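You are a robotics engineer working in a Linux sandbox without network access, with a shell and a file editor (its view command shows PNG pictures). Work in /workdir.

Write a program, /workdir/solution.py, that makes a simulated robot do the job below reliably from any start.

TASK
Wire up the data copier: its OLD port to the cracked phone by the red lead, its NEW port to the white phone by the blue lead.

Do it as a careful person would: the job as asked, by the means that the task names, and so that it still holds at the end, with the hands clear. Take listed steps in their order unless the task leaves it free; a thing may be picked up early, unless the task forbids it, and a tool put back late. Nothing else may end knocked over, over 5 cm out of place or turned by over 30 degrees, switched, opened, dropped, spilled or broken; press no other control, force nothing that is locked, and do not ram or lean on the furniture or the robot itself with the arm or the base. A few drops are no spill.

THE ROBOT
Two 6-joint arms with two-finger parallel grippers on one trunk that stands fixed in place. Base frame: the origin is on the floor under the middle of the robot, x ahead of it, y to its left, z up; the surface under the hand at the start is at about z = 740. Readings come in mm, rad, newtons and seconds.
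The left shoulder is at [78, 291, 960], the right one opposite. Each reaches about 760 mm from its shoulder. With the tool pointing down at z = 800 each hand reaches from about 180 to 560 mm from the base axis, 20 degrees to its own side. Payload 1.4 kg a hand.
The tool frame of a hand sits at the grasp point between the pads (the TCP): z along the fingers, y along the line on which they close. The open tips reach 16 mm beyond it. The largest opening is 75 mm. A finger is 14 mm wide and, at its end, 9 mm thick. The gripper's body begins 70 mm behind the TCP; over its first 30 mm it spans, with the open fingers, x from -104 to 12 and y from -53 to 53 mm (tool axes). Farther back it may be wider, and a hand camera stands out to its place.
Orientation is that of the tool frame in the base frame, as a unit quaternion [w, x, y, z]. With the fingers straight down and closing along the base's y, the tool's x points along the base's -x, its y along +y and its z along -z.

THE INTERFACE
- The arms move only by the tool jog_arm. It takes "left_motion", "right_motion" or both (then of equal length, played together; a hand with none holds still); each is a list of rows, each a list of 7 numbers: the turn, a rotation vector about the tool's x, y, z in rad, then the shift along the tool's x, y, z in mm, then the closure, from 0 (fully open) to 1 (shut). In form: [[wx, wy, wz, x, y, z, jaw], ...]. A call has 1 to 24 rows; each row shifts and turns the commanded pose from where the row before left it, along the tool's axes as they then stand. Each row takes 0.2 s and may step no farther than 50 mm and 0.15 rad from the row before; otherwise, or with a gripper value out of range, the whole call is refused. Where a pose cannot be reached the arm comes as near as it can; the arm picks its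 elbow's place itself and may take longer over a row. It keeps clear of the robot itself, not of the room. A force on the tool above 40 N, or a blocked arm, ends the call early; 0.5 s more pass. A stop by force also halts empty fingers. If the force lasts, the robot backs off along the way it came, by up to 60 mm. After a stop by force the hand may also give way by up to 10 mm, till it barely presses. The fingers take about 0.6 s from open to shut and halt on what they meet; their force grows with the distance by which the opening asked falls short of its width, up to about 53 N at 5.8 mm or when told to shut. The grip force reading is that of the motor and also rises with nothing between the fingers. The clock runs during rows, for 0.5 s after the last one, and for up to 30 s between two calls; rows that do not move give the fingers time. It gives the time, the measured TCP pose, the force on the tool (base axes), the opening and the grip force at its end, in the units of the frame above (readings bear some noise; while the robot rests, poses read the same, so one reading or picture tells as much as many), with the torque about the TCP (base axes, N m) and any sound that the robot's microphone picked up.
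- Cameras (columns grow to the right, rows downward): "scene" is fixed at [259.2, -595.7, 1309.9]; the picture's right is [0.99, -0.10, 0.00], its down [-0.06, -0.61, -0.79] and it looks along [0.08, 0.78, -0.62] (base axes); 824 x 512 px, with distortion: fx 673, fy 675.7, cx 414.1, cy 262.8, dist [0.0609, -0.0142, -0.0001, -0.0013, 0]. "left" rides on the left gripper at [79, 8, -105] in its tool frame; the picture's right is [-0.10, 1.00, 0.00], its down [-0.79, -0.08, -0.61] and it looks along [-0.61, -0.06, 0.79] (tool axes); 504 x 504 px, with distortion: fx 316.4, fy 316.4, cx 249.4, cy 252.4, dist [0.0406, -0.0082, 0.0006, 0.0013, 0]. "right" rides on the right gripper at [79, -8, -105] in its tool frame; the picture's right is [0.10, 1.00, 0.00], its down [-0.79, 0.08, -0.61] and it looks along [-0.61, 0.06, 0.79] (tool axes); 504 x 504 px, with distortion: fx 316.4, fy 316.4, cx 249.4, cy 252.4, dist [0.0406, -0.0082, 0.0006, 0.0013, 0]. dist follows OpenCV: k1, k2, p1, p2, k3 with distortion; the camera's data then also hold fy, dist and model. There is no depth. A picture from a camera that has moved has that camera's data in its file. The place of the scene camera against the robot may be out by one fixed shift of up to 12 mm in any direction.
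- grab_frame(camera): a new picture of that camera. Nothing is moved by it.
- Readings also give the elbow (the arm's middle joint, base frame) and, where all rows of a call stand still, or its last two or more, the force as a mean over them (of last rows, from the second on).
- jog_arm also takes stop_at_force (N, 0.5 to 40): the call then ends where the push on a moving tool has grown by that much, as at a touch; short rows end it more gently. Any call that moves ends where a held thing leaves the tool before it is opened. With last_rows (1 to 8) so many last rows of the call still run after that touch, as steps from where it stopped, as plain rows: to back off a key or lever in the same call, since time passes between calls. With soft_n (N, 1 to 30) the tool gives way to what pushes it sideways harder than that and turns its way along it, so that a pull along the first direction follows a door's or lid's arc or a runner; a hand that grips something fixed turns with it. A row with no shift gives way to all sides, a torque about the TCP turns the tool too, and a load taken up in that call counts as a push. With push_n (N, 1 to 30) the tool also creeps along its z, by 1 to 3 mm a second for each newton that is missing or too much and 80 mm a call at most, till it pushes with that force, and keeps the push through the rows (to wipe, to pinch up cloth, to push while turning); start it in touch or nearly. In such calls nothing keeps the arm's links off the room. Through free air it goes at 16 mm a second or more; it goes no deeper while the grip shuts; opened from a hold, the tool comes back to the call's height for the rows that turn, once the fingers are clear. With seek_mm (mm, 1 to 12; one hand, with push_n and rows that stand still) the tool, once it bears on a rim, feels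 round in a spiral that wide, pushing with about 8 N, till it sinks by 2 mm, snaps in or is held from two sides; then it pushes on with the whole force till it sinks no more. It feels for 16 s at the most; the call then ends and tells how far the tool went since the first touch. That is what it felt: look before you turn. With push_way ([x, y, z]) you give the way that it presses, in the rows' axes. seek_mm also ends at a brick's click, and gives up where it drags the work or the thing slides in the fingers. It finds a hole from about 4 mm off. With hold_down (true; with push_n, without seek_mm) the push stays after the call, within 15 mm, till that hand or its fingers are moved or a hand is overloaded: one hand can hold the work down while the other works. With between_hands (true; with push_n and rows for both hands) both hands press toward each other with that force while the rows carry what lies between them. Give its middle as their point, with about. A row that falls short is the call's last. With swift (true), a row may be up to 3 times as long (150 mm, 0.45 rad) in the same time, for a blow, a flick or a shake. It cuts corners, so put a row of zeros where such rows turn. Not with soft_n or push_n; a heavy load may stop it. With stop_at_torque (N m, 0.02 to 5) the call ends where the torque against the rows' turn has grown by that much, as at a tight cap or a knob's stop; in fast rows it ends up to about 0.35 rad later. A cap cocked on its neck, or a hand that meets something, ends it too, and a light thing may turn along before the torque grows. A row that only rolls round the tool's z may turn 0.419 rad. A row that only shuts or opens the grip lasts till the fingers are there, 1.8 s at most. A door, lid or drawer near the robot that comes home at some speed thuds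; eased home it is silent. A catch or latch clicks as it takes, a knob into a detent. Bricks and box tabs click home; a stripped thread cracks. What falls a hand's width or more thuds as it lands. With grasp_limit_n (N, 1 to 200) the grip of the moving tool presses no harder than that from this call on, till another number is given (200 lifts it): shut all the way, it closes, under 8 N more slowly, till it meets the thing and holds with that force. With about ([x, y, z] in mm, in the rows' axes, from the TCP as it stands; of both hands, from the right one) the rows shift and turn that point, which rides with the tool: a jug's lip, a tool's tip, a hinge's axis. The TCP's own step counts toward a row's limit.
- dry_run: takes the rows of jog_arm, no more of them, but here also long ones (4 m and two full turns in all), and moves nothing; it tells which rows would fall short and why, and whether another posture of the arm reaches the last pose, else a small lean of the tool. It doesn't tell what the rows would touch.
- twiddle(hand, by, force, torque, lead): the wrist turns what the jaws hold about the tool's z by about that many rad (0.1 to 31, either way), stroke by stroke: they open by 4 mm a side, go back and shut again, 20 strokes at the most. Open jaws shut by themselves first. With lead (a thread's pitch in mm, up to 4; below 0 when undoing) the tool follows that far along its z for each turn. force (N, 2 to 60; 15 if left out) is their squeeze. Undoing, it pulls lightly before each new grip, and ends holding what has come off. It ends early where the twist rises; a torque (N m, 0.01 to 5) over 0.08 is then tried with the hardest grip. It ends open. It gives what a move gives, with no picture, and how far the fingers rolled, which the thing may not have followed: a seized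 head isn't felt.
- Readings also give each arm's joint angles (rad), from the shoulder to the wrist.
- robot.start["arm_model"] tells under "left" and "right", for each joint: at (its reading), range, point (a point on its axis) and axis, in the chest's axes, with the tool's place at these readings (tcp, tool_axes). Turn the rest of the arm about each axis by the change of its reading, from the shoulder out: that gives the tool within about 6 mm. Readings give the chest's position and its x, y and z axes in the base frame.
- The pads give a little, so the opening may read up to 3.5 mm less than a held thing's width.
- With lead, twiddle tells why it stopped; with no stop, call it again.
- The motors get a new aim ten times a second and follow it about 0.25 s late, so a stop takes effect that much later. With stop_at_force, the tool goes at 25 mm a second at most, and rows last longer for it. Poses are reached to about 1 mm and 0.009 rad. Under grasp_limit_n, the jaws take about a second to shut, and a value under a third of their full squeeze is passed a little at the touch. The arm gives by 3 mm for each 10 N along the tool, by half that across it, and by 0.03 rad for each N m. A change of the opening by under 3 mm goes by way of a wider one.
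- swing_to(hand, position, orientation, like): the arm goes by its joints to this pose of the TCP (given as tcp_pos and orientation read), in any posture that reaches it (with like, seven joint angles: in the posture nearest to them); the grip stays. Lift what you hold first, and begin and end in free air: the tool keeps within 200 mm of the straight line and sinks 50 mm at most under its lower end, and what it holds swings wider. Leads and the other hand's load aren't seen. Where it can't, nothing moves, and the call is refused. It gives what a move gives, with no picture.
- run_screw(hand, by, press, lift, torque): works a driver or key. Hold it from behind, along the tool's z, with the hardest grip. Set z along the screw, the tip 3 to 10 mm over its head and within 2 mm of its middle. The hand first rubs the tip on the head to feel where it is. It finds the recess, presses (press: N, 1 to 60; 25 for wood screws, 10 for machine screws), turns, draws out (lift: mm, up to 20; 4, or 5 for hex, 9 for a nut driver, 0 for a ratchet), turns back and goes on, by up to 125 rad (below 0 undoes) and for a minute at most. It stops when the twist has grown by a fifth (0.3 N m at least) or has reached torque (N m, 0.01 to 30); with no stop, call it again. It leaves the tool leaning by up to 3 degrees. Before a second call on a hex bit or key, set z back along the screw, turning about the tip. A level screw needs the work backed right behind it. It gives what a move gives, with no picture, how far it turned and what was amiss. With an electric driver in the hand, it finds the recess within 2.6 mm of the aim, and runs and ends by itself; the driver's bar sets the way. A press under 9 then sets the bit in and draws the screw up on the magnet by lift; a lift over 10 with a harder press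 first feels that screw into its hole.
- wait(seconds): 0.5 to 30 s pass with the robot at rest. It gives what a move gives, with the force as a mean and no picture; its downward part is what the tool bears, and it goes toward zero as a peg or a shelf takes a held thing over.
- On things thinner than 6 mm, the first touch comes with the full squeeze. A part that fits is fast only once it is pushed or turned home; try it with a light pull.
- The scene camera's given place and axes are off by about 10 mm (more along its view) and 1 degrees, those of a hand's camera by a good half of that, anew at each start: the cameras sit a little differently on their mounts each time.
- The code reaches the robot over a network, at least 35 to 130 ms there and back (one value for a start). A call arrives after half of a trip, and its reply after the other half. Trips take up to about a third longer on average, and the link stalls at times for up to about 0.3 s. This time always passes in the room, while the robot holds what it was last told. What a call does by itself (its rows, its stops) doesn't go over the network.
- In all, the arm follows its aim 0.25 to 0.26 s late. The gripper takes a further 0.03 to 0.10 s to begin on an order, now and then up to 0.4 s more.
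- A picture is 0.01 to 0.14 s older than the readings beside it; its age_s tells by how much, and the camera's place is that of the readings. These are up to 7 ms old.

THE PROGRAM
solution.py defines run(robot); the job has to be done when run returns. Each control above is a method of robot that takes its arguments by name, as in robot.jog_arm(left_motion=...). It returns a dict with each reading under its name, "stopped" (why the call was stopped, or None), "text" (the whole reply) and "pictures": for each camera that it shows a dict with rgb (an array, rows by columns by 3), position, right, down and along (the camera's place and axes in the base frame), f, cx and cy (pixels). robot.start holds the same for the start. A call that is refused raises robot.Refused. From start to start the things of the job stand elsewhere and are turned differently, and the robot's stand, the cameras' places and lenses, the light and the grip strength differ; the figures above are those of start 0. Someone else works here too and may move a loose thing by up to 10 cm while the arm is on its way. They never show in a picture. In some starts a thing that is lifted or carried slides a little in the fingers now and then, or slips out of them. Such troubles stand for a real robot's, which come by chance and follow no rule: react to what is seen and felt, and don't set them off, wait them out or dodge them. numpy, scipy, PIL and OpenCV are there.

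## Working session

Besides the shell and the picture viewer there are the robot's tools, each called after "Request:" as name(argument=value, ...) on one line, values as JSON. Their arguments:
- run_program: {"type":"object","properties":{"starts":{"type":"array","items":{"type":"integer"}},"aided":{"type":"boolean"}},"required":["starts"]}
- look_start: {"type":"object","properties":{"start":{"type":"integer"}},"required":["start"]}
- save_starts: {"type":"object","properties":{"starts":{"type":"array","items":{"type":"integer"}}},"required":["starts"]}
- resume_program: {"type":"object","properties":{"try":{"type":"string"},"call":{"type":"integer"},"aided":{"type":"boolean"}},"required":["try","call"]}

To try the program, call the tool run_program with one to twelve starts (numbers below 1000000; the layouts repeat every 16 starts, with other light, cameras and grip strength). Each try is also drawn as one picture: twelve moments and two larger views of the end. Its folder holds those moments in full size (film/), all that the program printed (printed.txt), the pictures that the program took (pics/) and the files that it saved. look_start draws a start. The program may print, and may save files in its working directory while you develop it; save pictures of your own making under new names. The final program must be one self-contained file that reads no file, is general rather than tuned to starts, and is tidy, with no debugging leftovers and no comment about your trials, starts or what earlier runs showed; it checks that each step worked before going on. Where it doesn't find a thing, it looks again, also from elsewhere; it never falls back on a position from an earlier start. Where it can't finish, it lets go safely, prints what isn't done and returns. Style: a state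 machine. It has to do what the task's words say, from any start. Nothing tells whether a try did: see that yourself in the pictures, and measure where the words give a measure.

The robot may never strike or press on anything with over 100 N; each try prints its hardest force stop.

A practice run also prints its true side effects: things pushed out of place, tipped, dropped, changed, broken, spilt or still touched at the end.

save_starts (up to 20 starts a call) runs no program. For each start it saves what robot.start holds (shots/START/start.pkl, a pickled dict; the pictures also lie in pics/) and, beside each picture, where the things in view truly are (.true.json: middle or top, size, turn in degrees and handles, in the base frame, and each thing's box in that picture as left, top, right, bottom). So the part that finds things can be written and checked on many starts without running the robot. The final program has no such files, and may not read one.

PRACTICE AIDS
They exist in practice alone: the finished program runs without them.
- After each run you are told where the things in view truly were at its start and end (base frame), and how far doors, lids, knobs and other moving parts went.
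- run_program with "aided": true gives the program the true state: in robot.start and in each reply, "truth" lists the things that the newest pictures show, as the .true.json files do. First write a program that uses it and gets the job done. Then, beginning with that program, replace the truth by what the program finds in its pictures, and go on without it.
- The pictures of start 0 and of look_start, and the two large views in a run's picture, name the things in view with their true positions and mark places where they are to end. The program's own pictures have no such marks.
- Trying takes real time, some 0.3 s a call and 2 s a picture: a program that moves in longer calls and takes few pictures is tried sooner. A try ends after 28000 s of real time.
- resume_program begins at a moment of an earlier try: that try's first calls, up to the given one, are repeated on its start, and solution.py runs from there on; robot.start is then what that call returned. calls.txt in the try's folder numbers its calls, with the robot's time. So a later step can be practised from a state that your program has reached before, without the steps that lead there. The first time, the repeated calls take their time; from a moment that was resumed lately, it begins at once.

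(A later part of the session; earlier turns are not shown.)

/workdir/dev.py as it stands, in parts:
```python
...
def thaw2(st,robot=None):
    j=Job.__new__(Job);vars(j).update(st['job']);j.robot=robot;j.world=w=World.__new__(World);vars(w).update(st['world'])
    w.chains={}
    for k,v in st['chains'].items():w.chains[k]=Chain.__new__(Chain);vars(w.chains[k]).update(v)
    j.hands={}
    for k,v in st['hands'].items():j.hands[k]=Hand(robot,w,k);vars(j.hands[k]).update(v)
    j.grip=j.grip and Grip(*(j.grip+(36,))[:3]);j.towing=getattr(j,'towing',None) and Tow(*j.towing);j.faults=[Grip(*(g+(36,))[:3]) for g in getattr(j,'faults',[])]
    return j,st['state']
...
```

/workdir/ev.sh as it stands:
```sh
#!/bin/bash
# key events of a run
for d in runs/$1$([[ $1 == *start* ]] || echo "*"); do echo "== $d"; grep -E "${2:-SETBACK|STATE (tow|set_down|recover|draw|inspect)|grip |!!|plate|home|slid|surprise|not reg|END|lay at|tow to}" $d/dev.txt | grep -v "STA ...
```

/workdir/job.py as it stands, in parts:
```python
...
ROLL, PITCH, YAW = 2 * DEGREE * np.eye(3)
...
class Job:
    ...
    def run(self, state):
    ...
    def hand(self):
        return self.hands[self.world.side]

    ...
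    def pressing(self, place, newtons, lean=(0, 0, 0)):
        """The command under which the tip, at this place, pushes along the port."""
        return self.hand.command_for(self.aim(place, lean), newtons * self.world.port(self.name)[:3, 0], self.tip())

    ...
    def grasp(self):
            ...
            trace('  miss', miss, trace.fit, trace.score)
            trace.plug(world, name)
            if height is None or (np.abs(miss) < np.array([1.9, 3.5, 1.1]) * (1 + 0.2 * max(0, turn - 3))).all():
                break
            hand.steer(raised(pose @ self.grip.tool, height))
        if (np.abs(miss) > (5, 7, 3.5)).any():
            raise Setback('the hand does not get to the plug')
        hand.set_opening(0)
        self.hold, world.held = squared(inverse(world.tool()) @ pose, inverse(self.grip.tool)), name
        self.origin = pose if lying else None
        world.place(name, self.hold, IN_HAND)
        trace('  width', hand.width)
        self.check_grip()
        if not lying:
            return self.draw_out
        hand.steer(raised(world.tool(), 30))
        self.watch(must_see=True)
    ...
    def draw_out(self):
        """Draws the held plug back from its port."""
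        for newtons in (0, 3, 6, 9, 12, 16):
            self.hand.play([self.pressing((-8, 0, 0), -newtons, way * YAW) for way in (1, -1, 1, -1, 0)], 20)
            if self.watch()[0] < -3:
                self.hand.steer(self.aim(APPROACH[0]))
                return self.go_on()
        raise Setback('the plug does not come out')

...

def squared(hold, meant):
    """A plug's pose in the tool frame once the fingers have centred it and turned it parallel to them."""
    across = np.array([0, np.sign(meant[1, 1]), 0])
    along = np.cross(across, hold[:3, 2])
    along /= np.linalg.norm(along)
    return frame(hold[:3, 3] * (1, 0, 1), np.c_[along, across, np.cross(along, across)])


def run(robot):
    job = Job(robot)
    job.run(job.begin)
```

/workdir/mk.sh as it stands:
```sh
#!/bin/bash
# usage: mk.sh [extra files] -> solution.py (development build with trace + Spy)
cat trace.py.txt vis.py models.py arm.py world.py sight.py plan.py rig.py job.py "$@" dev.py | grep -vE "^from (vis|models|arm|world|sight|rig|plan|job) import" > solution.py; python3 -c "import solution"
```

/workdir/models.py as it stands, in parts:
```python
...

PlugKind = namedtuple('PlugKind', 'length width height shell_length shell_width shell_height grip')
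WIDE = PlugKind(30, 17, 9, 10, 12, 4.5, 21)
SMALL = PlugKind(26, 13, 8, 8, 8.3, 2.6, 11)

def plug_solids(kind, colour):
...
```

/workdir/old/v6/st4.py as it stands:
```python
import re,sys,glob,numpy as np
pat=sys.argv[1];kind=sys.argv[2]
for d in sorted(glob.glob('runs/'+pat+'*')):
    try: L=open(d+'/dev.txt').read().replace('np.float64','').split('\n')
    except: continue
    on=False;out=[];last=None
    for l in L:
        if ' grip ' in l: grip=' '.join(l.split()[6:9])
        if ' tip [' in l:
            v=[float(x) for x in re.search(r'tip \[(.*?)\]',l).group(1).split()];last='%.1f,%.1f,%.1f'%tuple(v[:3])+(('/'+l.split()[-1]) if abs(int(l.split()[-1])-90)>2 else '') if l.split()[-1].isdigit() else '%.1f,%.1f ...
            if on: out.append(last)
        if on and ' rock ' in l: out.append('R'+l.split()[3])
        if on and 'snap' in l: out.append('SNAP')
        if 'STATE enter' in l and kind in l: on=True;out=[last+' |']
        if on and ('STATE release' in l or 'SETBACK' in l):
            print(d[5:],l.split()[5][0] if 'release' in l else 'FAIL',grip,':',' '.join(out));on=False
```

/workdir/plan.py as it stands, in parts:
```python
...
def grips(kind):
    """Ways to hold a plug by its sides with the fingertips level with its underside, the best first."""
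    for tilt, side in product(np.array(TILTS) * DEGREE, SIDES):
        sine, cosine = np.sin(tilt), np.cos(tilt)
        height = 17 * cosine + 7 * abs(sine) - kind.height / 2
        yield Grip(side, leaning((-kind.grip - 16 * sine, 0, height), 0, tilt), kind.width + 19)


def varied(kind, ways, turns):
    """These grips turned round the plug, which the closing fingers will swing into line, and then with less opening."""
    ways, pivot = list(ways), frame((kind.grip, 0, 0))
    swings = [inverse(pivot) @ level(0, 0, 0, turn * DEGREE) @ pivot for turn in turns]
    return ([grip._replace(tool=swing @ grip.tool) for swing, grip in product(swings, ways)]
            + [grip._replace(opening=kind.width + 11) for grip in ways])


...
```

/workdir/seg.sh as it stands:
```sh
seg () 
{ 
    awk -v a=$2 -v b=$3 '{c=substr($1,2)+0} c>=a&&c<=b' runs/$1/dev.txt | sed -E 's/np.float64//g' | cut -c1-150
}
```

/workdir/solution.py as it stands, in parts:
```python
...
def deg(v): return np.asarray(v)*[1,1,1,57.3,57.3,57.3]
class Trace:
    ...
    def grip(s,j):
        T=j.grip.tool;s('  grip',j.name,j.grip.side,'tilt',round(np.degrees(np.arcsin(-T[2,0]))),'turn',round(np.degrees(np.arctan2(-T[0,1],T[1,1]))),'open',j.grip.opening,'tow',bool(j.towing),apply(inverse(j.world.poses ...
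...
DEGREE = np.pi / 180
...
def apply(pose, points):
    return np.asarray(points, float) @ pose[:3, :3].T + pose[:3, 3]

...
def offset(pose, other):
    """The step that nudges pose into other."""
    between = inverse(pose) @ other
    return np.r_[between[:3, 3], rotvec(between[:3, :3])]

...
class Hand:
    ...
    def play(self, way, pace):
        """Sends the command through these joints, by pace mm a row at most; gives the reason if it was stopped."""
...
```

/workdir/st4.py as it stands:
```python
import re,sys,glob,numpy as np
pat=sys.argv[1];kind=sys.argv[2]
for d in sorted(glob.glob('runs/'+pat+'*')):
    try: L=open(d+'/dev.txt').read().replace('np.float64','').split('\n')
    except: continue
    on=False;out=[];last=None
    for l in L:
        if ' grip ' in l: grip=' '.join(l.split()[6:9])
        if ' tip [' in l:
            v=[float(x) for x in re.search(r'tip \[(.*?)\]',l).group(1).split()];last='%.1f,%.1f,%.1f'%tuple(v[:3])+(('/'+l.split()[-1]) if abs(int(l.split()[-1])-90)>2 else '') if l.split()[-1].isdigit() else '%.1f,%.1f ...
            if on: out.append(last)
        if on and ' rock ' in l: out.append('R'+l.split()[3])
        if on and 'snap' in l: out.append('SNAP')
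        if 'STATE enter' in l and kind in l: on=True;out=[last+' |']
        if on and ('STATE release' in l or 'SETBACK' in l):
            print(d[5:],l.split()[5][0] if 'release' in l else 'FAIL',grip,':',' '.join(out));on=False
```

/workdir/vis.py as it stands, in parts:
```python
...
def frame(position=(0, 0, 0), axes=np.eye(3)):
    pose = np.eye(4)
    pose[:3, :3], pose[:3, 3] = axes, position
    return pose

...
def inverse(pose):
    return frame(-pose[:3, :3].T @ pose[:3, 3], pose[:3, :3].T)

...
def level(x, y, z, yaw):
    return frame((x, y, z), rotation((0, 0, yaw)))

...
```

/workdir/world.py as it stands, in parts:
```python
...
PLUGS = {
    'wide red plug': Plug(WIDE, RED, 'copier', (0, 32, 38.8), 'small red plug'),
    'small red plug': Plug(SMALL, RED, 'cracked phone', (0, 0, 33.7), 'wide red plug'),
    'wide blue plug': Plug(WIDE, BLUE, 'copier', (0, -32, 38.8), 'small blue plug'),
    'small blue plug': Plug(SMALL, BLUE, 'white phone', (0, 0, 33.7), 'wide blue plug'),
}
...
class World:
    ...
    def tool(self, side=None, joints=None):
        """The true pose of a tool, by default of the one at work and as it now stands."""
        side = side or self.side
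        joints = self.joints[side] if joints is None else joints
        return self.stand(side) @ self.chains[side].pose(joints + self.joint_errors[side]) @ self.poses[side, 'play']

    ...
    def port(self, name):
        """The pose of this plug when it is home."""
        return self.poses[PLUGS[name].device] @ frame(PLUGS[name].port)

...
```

```bash
cd /workdir
./ev.sh 027 "SETBACK|grip |slid|lay at|tow to|END|stopped|blocked|not reg|out of reach"; python3 st4.py 027 plug | cut -c1-230
```

```text
== runs/027_start37
c9 p4   grip wide red plug left tilt 34 turn 0 open 36 tow False [-116.   87.  -35.  214.]
c47 p21   grip small red plug left tilt 28 turn 0 open 32 tow False [-26. 218.   0.  32.]
c85 p39   grip wide blue plug left tilt 34 turn 15 open 36 tow True [ -30.  -45. -117. -168.]
c96 p44   slid [ 1.1  0.6  2.3 -0.1  0.1 -0.1]
c96 p44   tow to [ 21.4 176.5  75.  -90.  -99.9   4. ]
c99 p45   lay at [-185.    48.     4.5    0.     0.   -25. ]
c110 p49   grip small blue plug right tilt 4 turn -15 open 32 tow False [-115.  -78. -179.   57.]
c157 p71   grip wide blue plug right tilt 34 turn 0 open 36 tow False [-173.   67.   -1. -185.]
c203 p92 END t 401.8 cpu 136.52
== runs/027_start38
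c13 p6   grip wide red plug left tilt 34 turn 0 open 36 tow False [-42. 105. -56. 255.]
c57 p26   grip small red plug left tilt 28 turn 0 open 32 tow False [-52. 256.  -0.  32.]
c97 p45   grip wide blue plug left tilt 34 turn 0 open 36 tow True [ -81.  -17.  -64. -166.]
c108 p50   tow to [-177.2  205.    75.   -89.8  -79.9    4. ]
c110 p51   lay at [-185.    48.     4.5   -0.     0.   -25. ]
c121 p55   grip small blue plug right tilt -8 turn 0 open 32 tow False [-124.  -52. -179.   50.]
c135 p61   lay at [-130.1  -25.2    4.    -0.     0.   -24.9]
c146 p65   grip small blue plug right tilt 8 turn -15 open 32 tow False [-136.  -19. -172.   72.]
c184 p83   grip wide blue plug right tilt 34 turn 15 open 36 tow False [-140.   75.   -1. -185.]
c195 p88   slid [ 1.3 -0.3  2.3 -0.2  0.1  0.2]
c227 p103 END t 460.1 cpu 157.01
== runs/027_start40
c9 p4   grip wide red plug left tilt 34 turn 0 open 36 tow False [-33. 130.   8. 275.]
c49 p22   grip small red plug left tilt 28 turn 0 open 24 tow False [ -1. 252.   1.  32.]
c95 p44   grip wide blue plug left tilt -8 turn -15 open 36 tow True [-126.  -48.  -56. -181.]
c106 p49   tow to [-122.   193.4   75.   -70.  -100.     4. ]
c108 p50   lay at [-185.     8.     4.5   -0.     0.   -45. ]
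c119 p54   grip wide blue plug left tilt 34 turn 0 open 36 tow False [-174.   21. -120.  -57.]
c130 p59   lay at [-185.    88.     4.5   -0.     0.   -25. ]
c141 p63   grip small blue plug right tilt 8 turn -27 open 32 tow False [-132.  -49. -183.   95.]
c180 p81   grip wide blue plug right tilt 34 turn 27 open 36 tow False [-162.   72.   -2. -185.]
c191 p86   slid [ 5.3 -0.8  3.2 -0.1  0.2  0.1]
c227 p101 END t 489.8 cpu 190.43
== runs/027_start48
c9 p4   grip wide red plug left tilt 34 turn 0 open 36 tow False [-107.   45.  -46.  183.]
c45 p20   grip small red plug left tilt 28 turn 0 open 32 tow False [-40. 186.   1.  32.]
c83 p38   grip wide blue plug left tilt 34 turn 0 open 36 tow True [ -54.  -63. -136. -189.]
c94 p43   tow to [ -26.3  186.1   75.  -110.   -99.8    4. ]
c96 p44   lay at [-185.    48.     4.5    0.    -0.    -0. ]
c107 p48   grip small blue plug right tilt 8 turn 0 open 32 tow False [-109. -110. -184.   51.]
c156 p71   grip wide blue plug left tilt 34 turn 0 open 36 tow False [-182.   61.   -1. -185.]
c199 p90 END t 400.8 cpu 135.57
== runs/027_start49
c9 p4   grip wide red plug left tilt 34 turn 0 open 36 tow False [-55. 139.  20. 270.]
c51 p23   grip wide red plug left tilt 34 turn 0 open 31 tow True [ -0.  32.   9. 247.]
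c69 p31   tow to [-194.5 -120.6   75.   -50.   140.1    4. ]
c96 p44   grip small red plug left tilt 40 turn 0 open 32 tow False [-74. 154.  -0.  32.]
c136 p63   grip small blue plug right tilt 8 turn 0 open 32 tow False [ -80. -122. -116.   24.]
c183 p85   grip wide blue plug left tilt 40 turn 0 open 36 tow False [-114.   28.   -1. -185.]
c229 p105 END t 431.1 cpu 145.5
== runs/027_start51
c9 p4   grip wide red plug left tilt 34 turn 0 open 36 tow False [-45.  79. -37. 230.]
c47 p21   grip small red plug left tilt 34 turn 0 open 32 tow False [-33. 231.  -0.  32.]
c85 p39   grip wide blue plug left tilt 34 turn 0 open 36 tow True [ -42.  -98.  -25. -246.]
c96 p44   tow to [-134.1  125.8   75.   -50.2 -160.1    4. ]
c98 p45   lay at [-185.   -72.     4.5    0.     0.   -25. ]
c109 p49   grip small blue plug right tilt 0 turn 0 open 32 tow False [-102. -125. -179.  -63.]
c148 p67   grip wide blue plug left tilt 4 turn 0 open 36 tow False [-180.  -28.   -1. -185.]
c162 p73   lay at [-95.  -32.    4.5  -0.    0.   -0. ]
c171 p76   grip wide blue plug left tilt 34 turn 0 open 36 tow False [ -92.  -33.   -1. -185.]
c212 p95 END t 451.9 cpu 160.02
027_start37 r left tilt 34 : -5.9,-0.2,-1.4 | 2.3,-0.3,0.8 R7 4.8,0.0,0.6 SNAP R12 10.0,0.0,0.6 R14 10.0,-0.1,0.5
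027_start37 r left tilt 28 : -4.3,-0.4,-0.9 | 1.5,-0.8,0.3 R7 2.9,-0.5,0.5 R10 4.0,-0.2,0.5 SNAP R12 7.0,-0.0,0.7 R14 7.1,-0.1,0.6
027_start37 b right tilt 4 : -0.7,4.4,2.2 | 0.2,3.6,0.5 1.0,1.5,0.8 R7 2.6,0.7,0.7 R10 3.4,0.6,0.5 R10 3.8,0.4,0.5 R12 5.3,0.2,-0.1 SNAP R14 7.3,0.1,0.1 R14 7.4,0.1,0.1
027_start37 b right tilt 34 : -4.2,-1.2,-0.0 | 0.7,-2.8,-0.7 0.6,-2.4,-0.5 0.6,-1.9,-0.1 R7 4.5,0.0,0.4 SNAP R12 9.7,-0.0,0.3 R14 9.8,0.1,0.2
027_start38 r left tilt 34 : -4.6,-1.4,-0.3 | 1.1,-2.8,2.4/93 1.0,-2.7,2.3/93 1.1,-1.7,0.3/93 R7 5.2,0.2,-0.3/93 SNAP R12 9.7,0.1,-0.1/93 R14 9.9,-0.0,-0.3
027_start38 r left tilt 28 : -3.9,-0.7,0.3 | 0.3,-0.9,2.5 0.3,-0.8,2.3 1.5,-0.9,1.0 R10 3.7,-0.4,1.0 SNAP R12 7.0,-0.1,1.0 R14 7.1,-0.1,0.9
027_start38 b right tilt 8 : -6.4,-0.5,-1.3 | 0.4,2.2,-0.8 0.6,1.1,1.1 R7 2.5,0.3,0.9 R10 3.7,0.2,0.7 SNAP R12 7.2,0.1,-0.5 R14 7.3,0.0,-0.6
027_start38 b right tilt 34 : -4.1,1.1,-0.2/94 | -2.5,1.3,-0.3/94 R7 2.8,-0.1,-0.5/94 R10 4.2,-0.4,-0.4/94 SNAP R12 8.4,-0.3,-0.1/95 R14 9.3,-0.1,-0.1/94
027_start40 r left tilt 34 : -2.5,-1.3,0.1 | 2.2,-0.9,0.5 R7 5.5,-0.3,0.4 SNAP R12 10.5,-0.0,0.4 R14 10.6,0.0,0.2
027_start40 r left tilt 28 : -2.3,-0.0,2.2 | 0.3,0.5,1.4 R7 1.9,0.7,1.2 R10 2.7,0.4,1.1 R10 3.0,0.4,1.1 R10 3.9,0.3,1.1 SNAP R12 6.3,0.3,1.3 R14 6.3,0.2,1.2
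027_start40 b right tilt 8 : -4.3,-0.8,-0.7 | 1.5,1.0,0.1 R7 3.3,0.4,0.7 R10 4.6,0.4,-0.2 SNAP R12 7.0,0.3,0.5 R14 7.2,0.2,0.2
027_start40 b right tilt 34 : -6.0,0.6,1.6/93 | -2.8,-0.5,1.1/95 R7 2.1,-0.1,-0.3/97 R10 4.8,-0.4,-0.1/98 SNAP R12 6.6,-0.6,0.0/98 R14 6.6,-0.5,-0.1/98
027_start48 r left tilt 34 : -5.7,0.0,-2.7 | 3.8,-0.4,0.3 SNAP R10 8.3,-0.1,0.5 R12 10.1,-0.0,0.4
027_start48 r left tilt 28 : -2.7,0.3,1.3 | 2.3,0.6,0.4 R7 3.5,0.6,0.6 R10 4.4,0.4,0.4 SNAP R12 7.8,0.2,0.5 R14 7.9,0.1,0.5
027_start48 b right tilt 8 : -4.8,-0.2,-0.1 | 0.5,3.3,-0.3 0.4,3.2,0.0 0.6,2.0,-0.0 1.2,0.5,0.7 R7 2.8,-0.0,0.7 R10 3.4,-0.0,0.6 R10 3.8,-0.1,0.6 SNAP R12 6.7,-0.1,0.7 R14 7.1,-0.2,0.6
027_start48 b left tilt 34 : -3.1,0.4,1.1 | 3.1,-0.3,0.6 SNAP R10 9.2,-0.1,0.5 R12 9.7,-0.1,0.4
027_start49 r left tilt 34 : -4.0,-0.9,0.6 | 1.2,-0.4,3.5 1.3,-0.4,3.0 3.1,-0.4,0.5 SNAP R10 10.1,-0.4,0.5 R12 10.3,-0.4,0.4
027_start49 r left tilt 34 : -1.5,-0.2,-0.0 | 2.5,0.0,3.8 2.0,0.1,3.8 3.5,0.1,-0.0 SNAP R12 10.9,-0.1,0.1 R14 11.0,-0.1,-0.1
027_start49 r left tilt 40 : -2.4,0.3,0.0 | 0.2,0.3,0.8 R7 2.3,0.2,0.7 R10 3.1,0.3,0.7 R10 4.4,0.4,0.9 SNAP R12 6.3,0.3,1.0 R14 6.3,0.2,0.9
027_start49 b right tilt 8 : -3.7,-0.1,-2.2 | 1.8,1.8,-2.1 1.8,0.9,-0.5 R7 2.9,0.2,-0.8 R10 4.3,0.1,-0.9 SNAP R12 8.1,0.2,-1.7 R14 8.1,0.1,-1.9
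027_start49 b left tilt 40 : -3.4,0.2,-1.0 | 1.8,-0.5,0.5 R7 4.3,-0.3,0.4 SNAP R12 9.1,-0.2,0.5 R14 9.2,-0.2,0.4
027_start51 r left tilt 34 : -6.4,-0.5,-3.5 | 2.9,-0.4,0.4 R10 8.3,-0.1,0.4 SNAP R12 10.7,0.0,0.3 R14 10.7,0.0,0.2
027_start51 r left tilt 34 : -4.6,0.2,-1.4 | 1.4,0.5,0.2 R7 3.0,0.6,0.5 R10 3.7,0.4,0.4 SNAP R12 6.9,0.3,0.7 R14 6.9,0.3,0.5
027_start51 b right tilt 0 : -4.7,-0.6,-0.5 | 1.8,0.9,-0.7/93 R7 3.4,0.5,-0.2/93 R10 4.3,0.3,-0.4 SNAP R12 7.5,0.1,-1.0/93 R14 8.1,-0.0,-0.3
027_start51 b left tilt 34 : -4.6,0.1,-0.8 | 1.8,-0.3,0.6 R7 4.9,0.0,0.5 SNAP R12 9.3,0.0,0.6 R14 9.3,-0.0,0.4
```

```bash
cd /workdir && export OMP_NUM_THREADS=1 OPENBLAS_NUM_THREADS=1 && cat > st6.py <<'EOF'
# where the TCP truly sat on each plug (from the port), against the grip that was meant and the last miss
from off import *
import sys,re
for d in sorted(sum([glob.glob(f'runs/{a}*') for a in sys.argv[1:]],[])):
    S=pickle.load(open(d+'/states.pkl','rb'));cs=sorted(S);T=open(d+'/dev.txt').read().split('\n')
    for c in cs:
        if S[c]['state']=='release':
            j,_=thaw2(S[c]);w=j.world;G=j.grip.tool;turn=round(np.degrees(np.arctan2(-G[0,1],G[1,1])))
            true=inverse(w.port(j.name))@w.tool()
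            ms=[l for l in T if ' miss ' in l and int(l.split()[0][1:])<c][-1];m=re.search(r'\[.*?\]',ms).group(0)
            tl=[l for l in T if ' tip ' in l and int(l.split()[0][1:])<=c][-2].split()[-1]
            wd=[l for l in T if ' width ' in l and int(l.split()[0][1:])<=c][-1].split()[-1]
            k=PLUGS[j.name].kind;piv=frame((k.grip,0,0));G0=inverse(piv)@level(0,0,0,-np.radians(turn))@piv@G
            print(j.name[0]+j.name.split()[1][0],'turn',turn,w.side[0],'tilt',round(np.degrees(np.arcsin(-G[2,0]))),d[5:],'shift',(true[:3,3]-G0[:3,3])[[0,2]],'miss',m,tl,wd)
EOF
python3 st6.py 024 025 026 027 | grep -v "turn 0" | sort -k1,1 -k3,3n
```

```text
sb turn -27 r tilt 4 026_start6 shift [-1.3 -2. ] miss [-0.1 -2.  -0.4] 96 11.7
sb turn -27 r tilt 4 026_start8 shift [ 0.7 -0. ] miss [-0.2 -0.8 -1.1] 91 11.5
sb turn -27 r tilt 8 027_start40 shift [ 1. -1.] miss [ 0.1 -1.6 -0.6] 92 11.7
sb turn -20 r tilt 15 024_start5 shift [ 0.3 -1.5] miss [ 1.2  0.4 -0.3] 93 11.6
sb turn -20 r tilt 4 025_start13 shift [ 0.3 -0.5] miss [ 0.6  0.8 -0.8] 91 11.4
sb turn -20 r tilt 4 025_start6 shift [-0.9 -0.9] miss [-0.2 -0.6 -0.5] 92 11.5
sb turn -20 r tilt 8 024_start15 shift [ 0.7 -0.4] miss [-0.2  0.1  0. ] 91 11.6
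sb turn -20 r tilt 8 024_start4 shift [ 0.3 -1.1] miss [ 0.6  1.  -0.6] 93 12.0
sb turn -20 r tilt 8 025_start8 shift [-0.2 -0.8] miss [-0.2  2.6  0. ] 91 11.6
sb turn -15 r tilt 15 026_start5 shift [-3.7 -2.1] miss [-0.9 -0.1 -0.7] 96 11.5
sb turn -15 r tilt 4 027_start37 shift [ 0.3 -0.9] miss [ 1.3  0.4 -1.3] 90 11.7
sb turn -15 r tilt 8 027_start38 shift [-0.4 -1.2] miss [ 0.1  0.3 -1. ] 92 11.6
sr turn -20 l tilt 46 024_start8 shift [-2.2  1. ] miss [-1.1  0.6  0.8] 90 11.4
wb turn -20 l tilt 34 025_start13 shift [-3.1 -1.4] miss [ 0.7 -0.8  0.8] 94 15.9
wb turn 15 r tilt 34 027_start38 shift [-4.1 -1.5] miss [-0.2  1.2  0.1] 95 15.7
wb turn 15 r tilt 40 026_start5 shift [-3.7 -1.9] miss [-0.7 -1.4  0.5] 96 15.2
wb turn 27 r tilt 34 027_start40 shift [-7.6 -4.1] miss [ 1.3  2.  -1. ] 98 15.6
```

```bash
cd /workdir && . seg.sh; seg 027_start49 47 76 | grep -vE "patch|    (wide|small)"; seg 027_start40 106 121 | grep -vE "patch"
```

```text
c49 p22   home wide red plug 0.93 [ 0.1 -0.2  0.1 -0.1  0.1  0.2]
c49 p22 STATE choose wide red plug
c49 p22 STATE locate small red plug
c50 p22 travel left (1, (7.4)) err [-0.5  0.9  1.2 -0.1  0.3 -0.3]
c51 p23   grip wide red plug left tilt 34 turn 0 open 31 tow True [ -0.  32.   9. 247.]
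c51 p23 STATE grasp wide red plug
c52 p23 travel left (1, (25.7)) err [-4.6 -0.4 -4.4  0.2 -0.2  0.3]
c53 p24   miss [ 1.5  1.  61.5] (6, 879, 0.9) 0.93
c55 p25   miss [ 2.   0.9 39.4] (6, 908, 0.92) 0.93
c57 p26   miss [-3.9  0.3  0.5] (6, 727, 0.92) 0.94
c59 p27   miss [-0.6 -0.6 -1.4] (6, 730, 0.93) 0.94
c61 p28   miss [-0.  -0.7 -0. ] (6, 745, 0.93) 0.94
c62 p28   width 15.6
c62 p28 STATE draw_out wide red plug
c64 p29    tip [11.  -0.3  0.2 -0.1 -3.9 -0.2] H [-17.   28.1] 34.5 0.94 0.82 F [5. 1. 0.] 94
c66 p30    tip [ 9.7 -0.2  0.1 -0.  -3.3 -0.2] H [-17.2  28.2] 34.6 0.94 0.85 F [ 8. -0.  1.] 93
c67 p30   !!  pop
c68 p31    tip [-51.6  -1.8 -33.7   0.3   9.5  -1. ] H [-17.   27.9] 34.5 0.9 0.78 F [ 1. -0. -0.] 80
c69 p31 STATE tow wide red plug
c69 p31   tow to [-194.5 -120.6   75.   -50.   140.1    4. ]
c70 p31 travel left (1, (2.1)) err [ 4.  -1.4  1.4 -0.   0.6 -0.4]
c71 p32    tip [-191.2 -156.    31.9    0.3    1.   -44.5] H [-17.  28.] 34.5 0.93 0.78 F [-1.  2. -0.] 88
c71 p32 STATE carry wide red plug
c72 p32 travel left (1, (2.0)) err [-1.  -3.3 -3.5  0.6 -0.1  0.1]
c73 p33    tip [-11.   -6.8  21.   -0.4  -0.2  -0.8] H [-16.1  28.4] 34.4 0.92 0.88 F [-2. -1. -0.] 91
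c75 p34    tip [-8.7 -2.  12.9 -0.1 -0.1 -0.2] H [-16.4  28.4] 34.5 0.92 0.8 F [-3.  0.  1.] 91
c106 p49    tip [-118.   -20.6   -4.     0.2    0.4    5.2] H [-18.3  10.7] -7.7 0.83 0.84 F [-1.  0.  0.] 90
c106 p49 STATE tow wide blue plug
c106 p49   tow to [-122.   193.4   75.   -70.  -100.     4. ]
c107 p49 travel left (1, (8.7)) err [ 0.1 -4.6 -7.   0.3 -0.5  0.4]
c108 p50    tip [-106.3  221.5   44.1   -0.2   -0.6   29.4] H [-18.4  10.9] -7.7 0.79 0.83 F [-3. -1.  0.] 91
c108 p50 STATE set_down wide blue plug
c108 p50   lay at [-185.     8.     4.5   -0.     0.   -45. ]
c109 p50 travel left (1, (16.9)) err [-1.  -0.7 -0.9  0.2 -0.7 -0.1]
c110 p51    tip [-178.    33.1  -13.5   -0.3   -0.3  -44.8] H [-18.3  10.6] -7.7 0.79 0.84 F [-1.  0. -0.] 91
c112 p52    tip [-178.6   32.3  -25.6   -0.3   -0.2  -44.8] H [-18.3  10.7] -7.7 0.79 0.84 F [-1.  1.  0.] 91
c115 p52 STATE choose wide blue plug
c115 p52 STATE locate small blue plug
c116 p52 travel left (1, (11.3)) err [ 1.2  0.3  2.5 -0.2  0.3  0.3]
c117 p53     wide blue plug [261.4 -12.4 744.7] [-72.7   1.1  -0.2] (263.0, -10.0, 744.0, -73.0, 90)
c117 p53     small blue plug [ 236.6 -114.7  743.9] [-24.1  -0.5  -0.3] (237.0, -112.0, 744.0, -23.0, 90)
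c118 p53 travel left (1, (34.3)) err [-1.3  0.8 -2.5  0.  -0.5 -0. ]
c119 p54     small blue plug [ 236.9 -113.9  743.9] [-23.2  -0.3  -1.2] (237.0, -112.0, 744.0, -23.0, 90)
c119 p54   grip wide blue plug left tilt 34 turn 0 open 36 tow False [-174.   21. -120.  -57.]
c119 p54 STATE grasp wide blue plug
c120 p54 travel left (1, (12.4)) err [-0.7  0.2 -1.7 -0.3  0.2 -0.3]
c121 p55   miss [-0.7 -0.8 55.7] (6, 259, 0.91) 0.91
c121 p55     wide blue plug [261.8 -12.8 744.3] [-73.6  -0.8  -0. ] (263.0, -10.0, 744.0, -73.0, 90)
```

```bash
cd /workdir && python3 - <<'EOF'
s=open('models.py').read()
s=s.replace("""PlugKind = namedtuple('PlugKind', 'length width height shell_length shell_width shell_height grip')
WIDE = PlugKind(30, 17, 9, 10, 12, 4.5, 21)
SMALL = PlugKind(26, 13, 8, 8, 8.3, 2.6, 11)
""","""# grip: how far behind its shoulder a plug is held; creep: how far fingers that close askew squeeze it forward, by the sine
PlugKind = namedtuple('PlugKind', 'length width height shell_length shell_width shell_height grip creep')
WIDE = PlugKind(30, 17, 9, 10, 12, 4.5, 21, 11)
SMALL = PlugKind(26, 13, 8, 8, 8.3, 2.6, 11, 0)
""")
open('models.py','w').write(s)
s=open('plan.py').read()
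s=s.replace("""    ways, pivot = list(ways), frame((kind.grip, 0, 0))
    swings = [inverse(pivot) @ level(0, 0, 0, turn * DEGREE) @ pivot for turn in turns]
""","""    ways, turns = list(ways), np.array(turns) * DEGREE
    swings = [level(kind.creep * abs(np.sin(turn)) - kind.grip, 0, 0, turn) @ frame((kind.grip, 0, 0)) for turn in turns]
""")
open('plan.py','w').write(s)
s=open('job.py').read()
s=s.replace("squared(inverse(world.tool()) @ pose, inverse(self.grip.tool)), name","squared(kind, inverse(world.tool()) @ pose), name")
a=s.index('def squared');b=s.index('def run(robot)')
s=s[:a]+'''def squared(kind, hold):
    """A plug's pose in the tool frame once the fingers have centred it and turned it parallel to them."""
    across = np.array([0, np.sign(hold[1, 1]), 0])
    along = np.cross(across, hold[:3, 2])
    along /= np.linalg.norm(along)
    shoulder = apply(hold, (-kind.grip, 0, 0)) * (1, 0, 1) + (kind.grip + kind.creep * abs(hold[1, 0])) * along
    return frame(shoulder, np.c_[along, across, np.cross(along, across)])


'''+s[b:]
s=s.replace('''            self.hand.play([self.pressing((-8, 0, 0), -newtons, way * YAW) for way in (1, -1, 1, -1, 0)], 20)
''','''            tugs = [self.pressing((-8, 0, 0), -newtons, way * YAW) for way in (1, -1, 1)]
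            self.hand.play(tugs + [self.pressing((-8, 0, 0), 0)], 45)
''')
open('job.py','w').write(s)
EOF
./mk.sh; export OMP_NUM_THREADS=1 OPENBLAS_NUM_THREADS=1; python3 - <<'EOF'
from solution import *
for k in (WIDE,SMALL):
    g=next(grips(k))
    for v in varied(k,[g],(0,15,-27,180)):
        print(deg(offset(inverse(g.tool),squared(k,inverse(v.tool)))))
EOF
```

```text
[0. 0. 0. 0. 0. 0.]
[ 0.1  0.  -0.   0.   0.   0. ]
[0.5 0.  0.  0.  0.  0. ]
[-42.   0.   0.   0.   0. 180.]
[0. 0. 0. 0. 0. 0.]
[0. 0. 0. 0. 0. 0.]
[ 0.  0. -0.  0.  0.  0.]
[ 0.  0. -0.  0.  0.  0.]
[-22.   0.   0.   0.   0. 180.]
[0. 0. 0. 0. 0. 0.]
```

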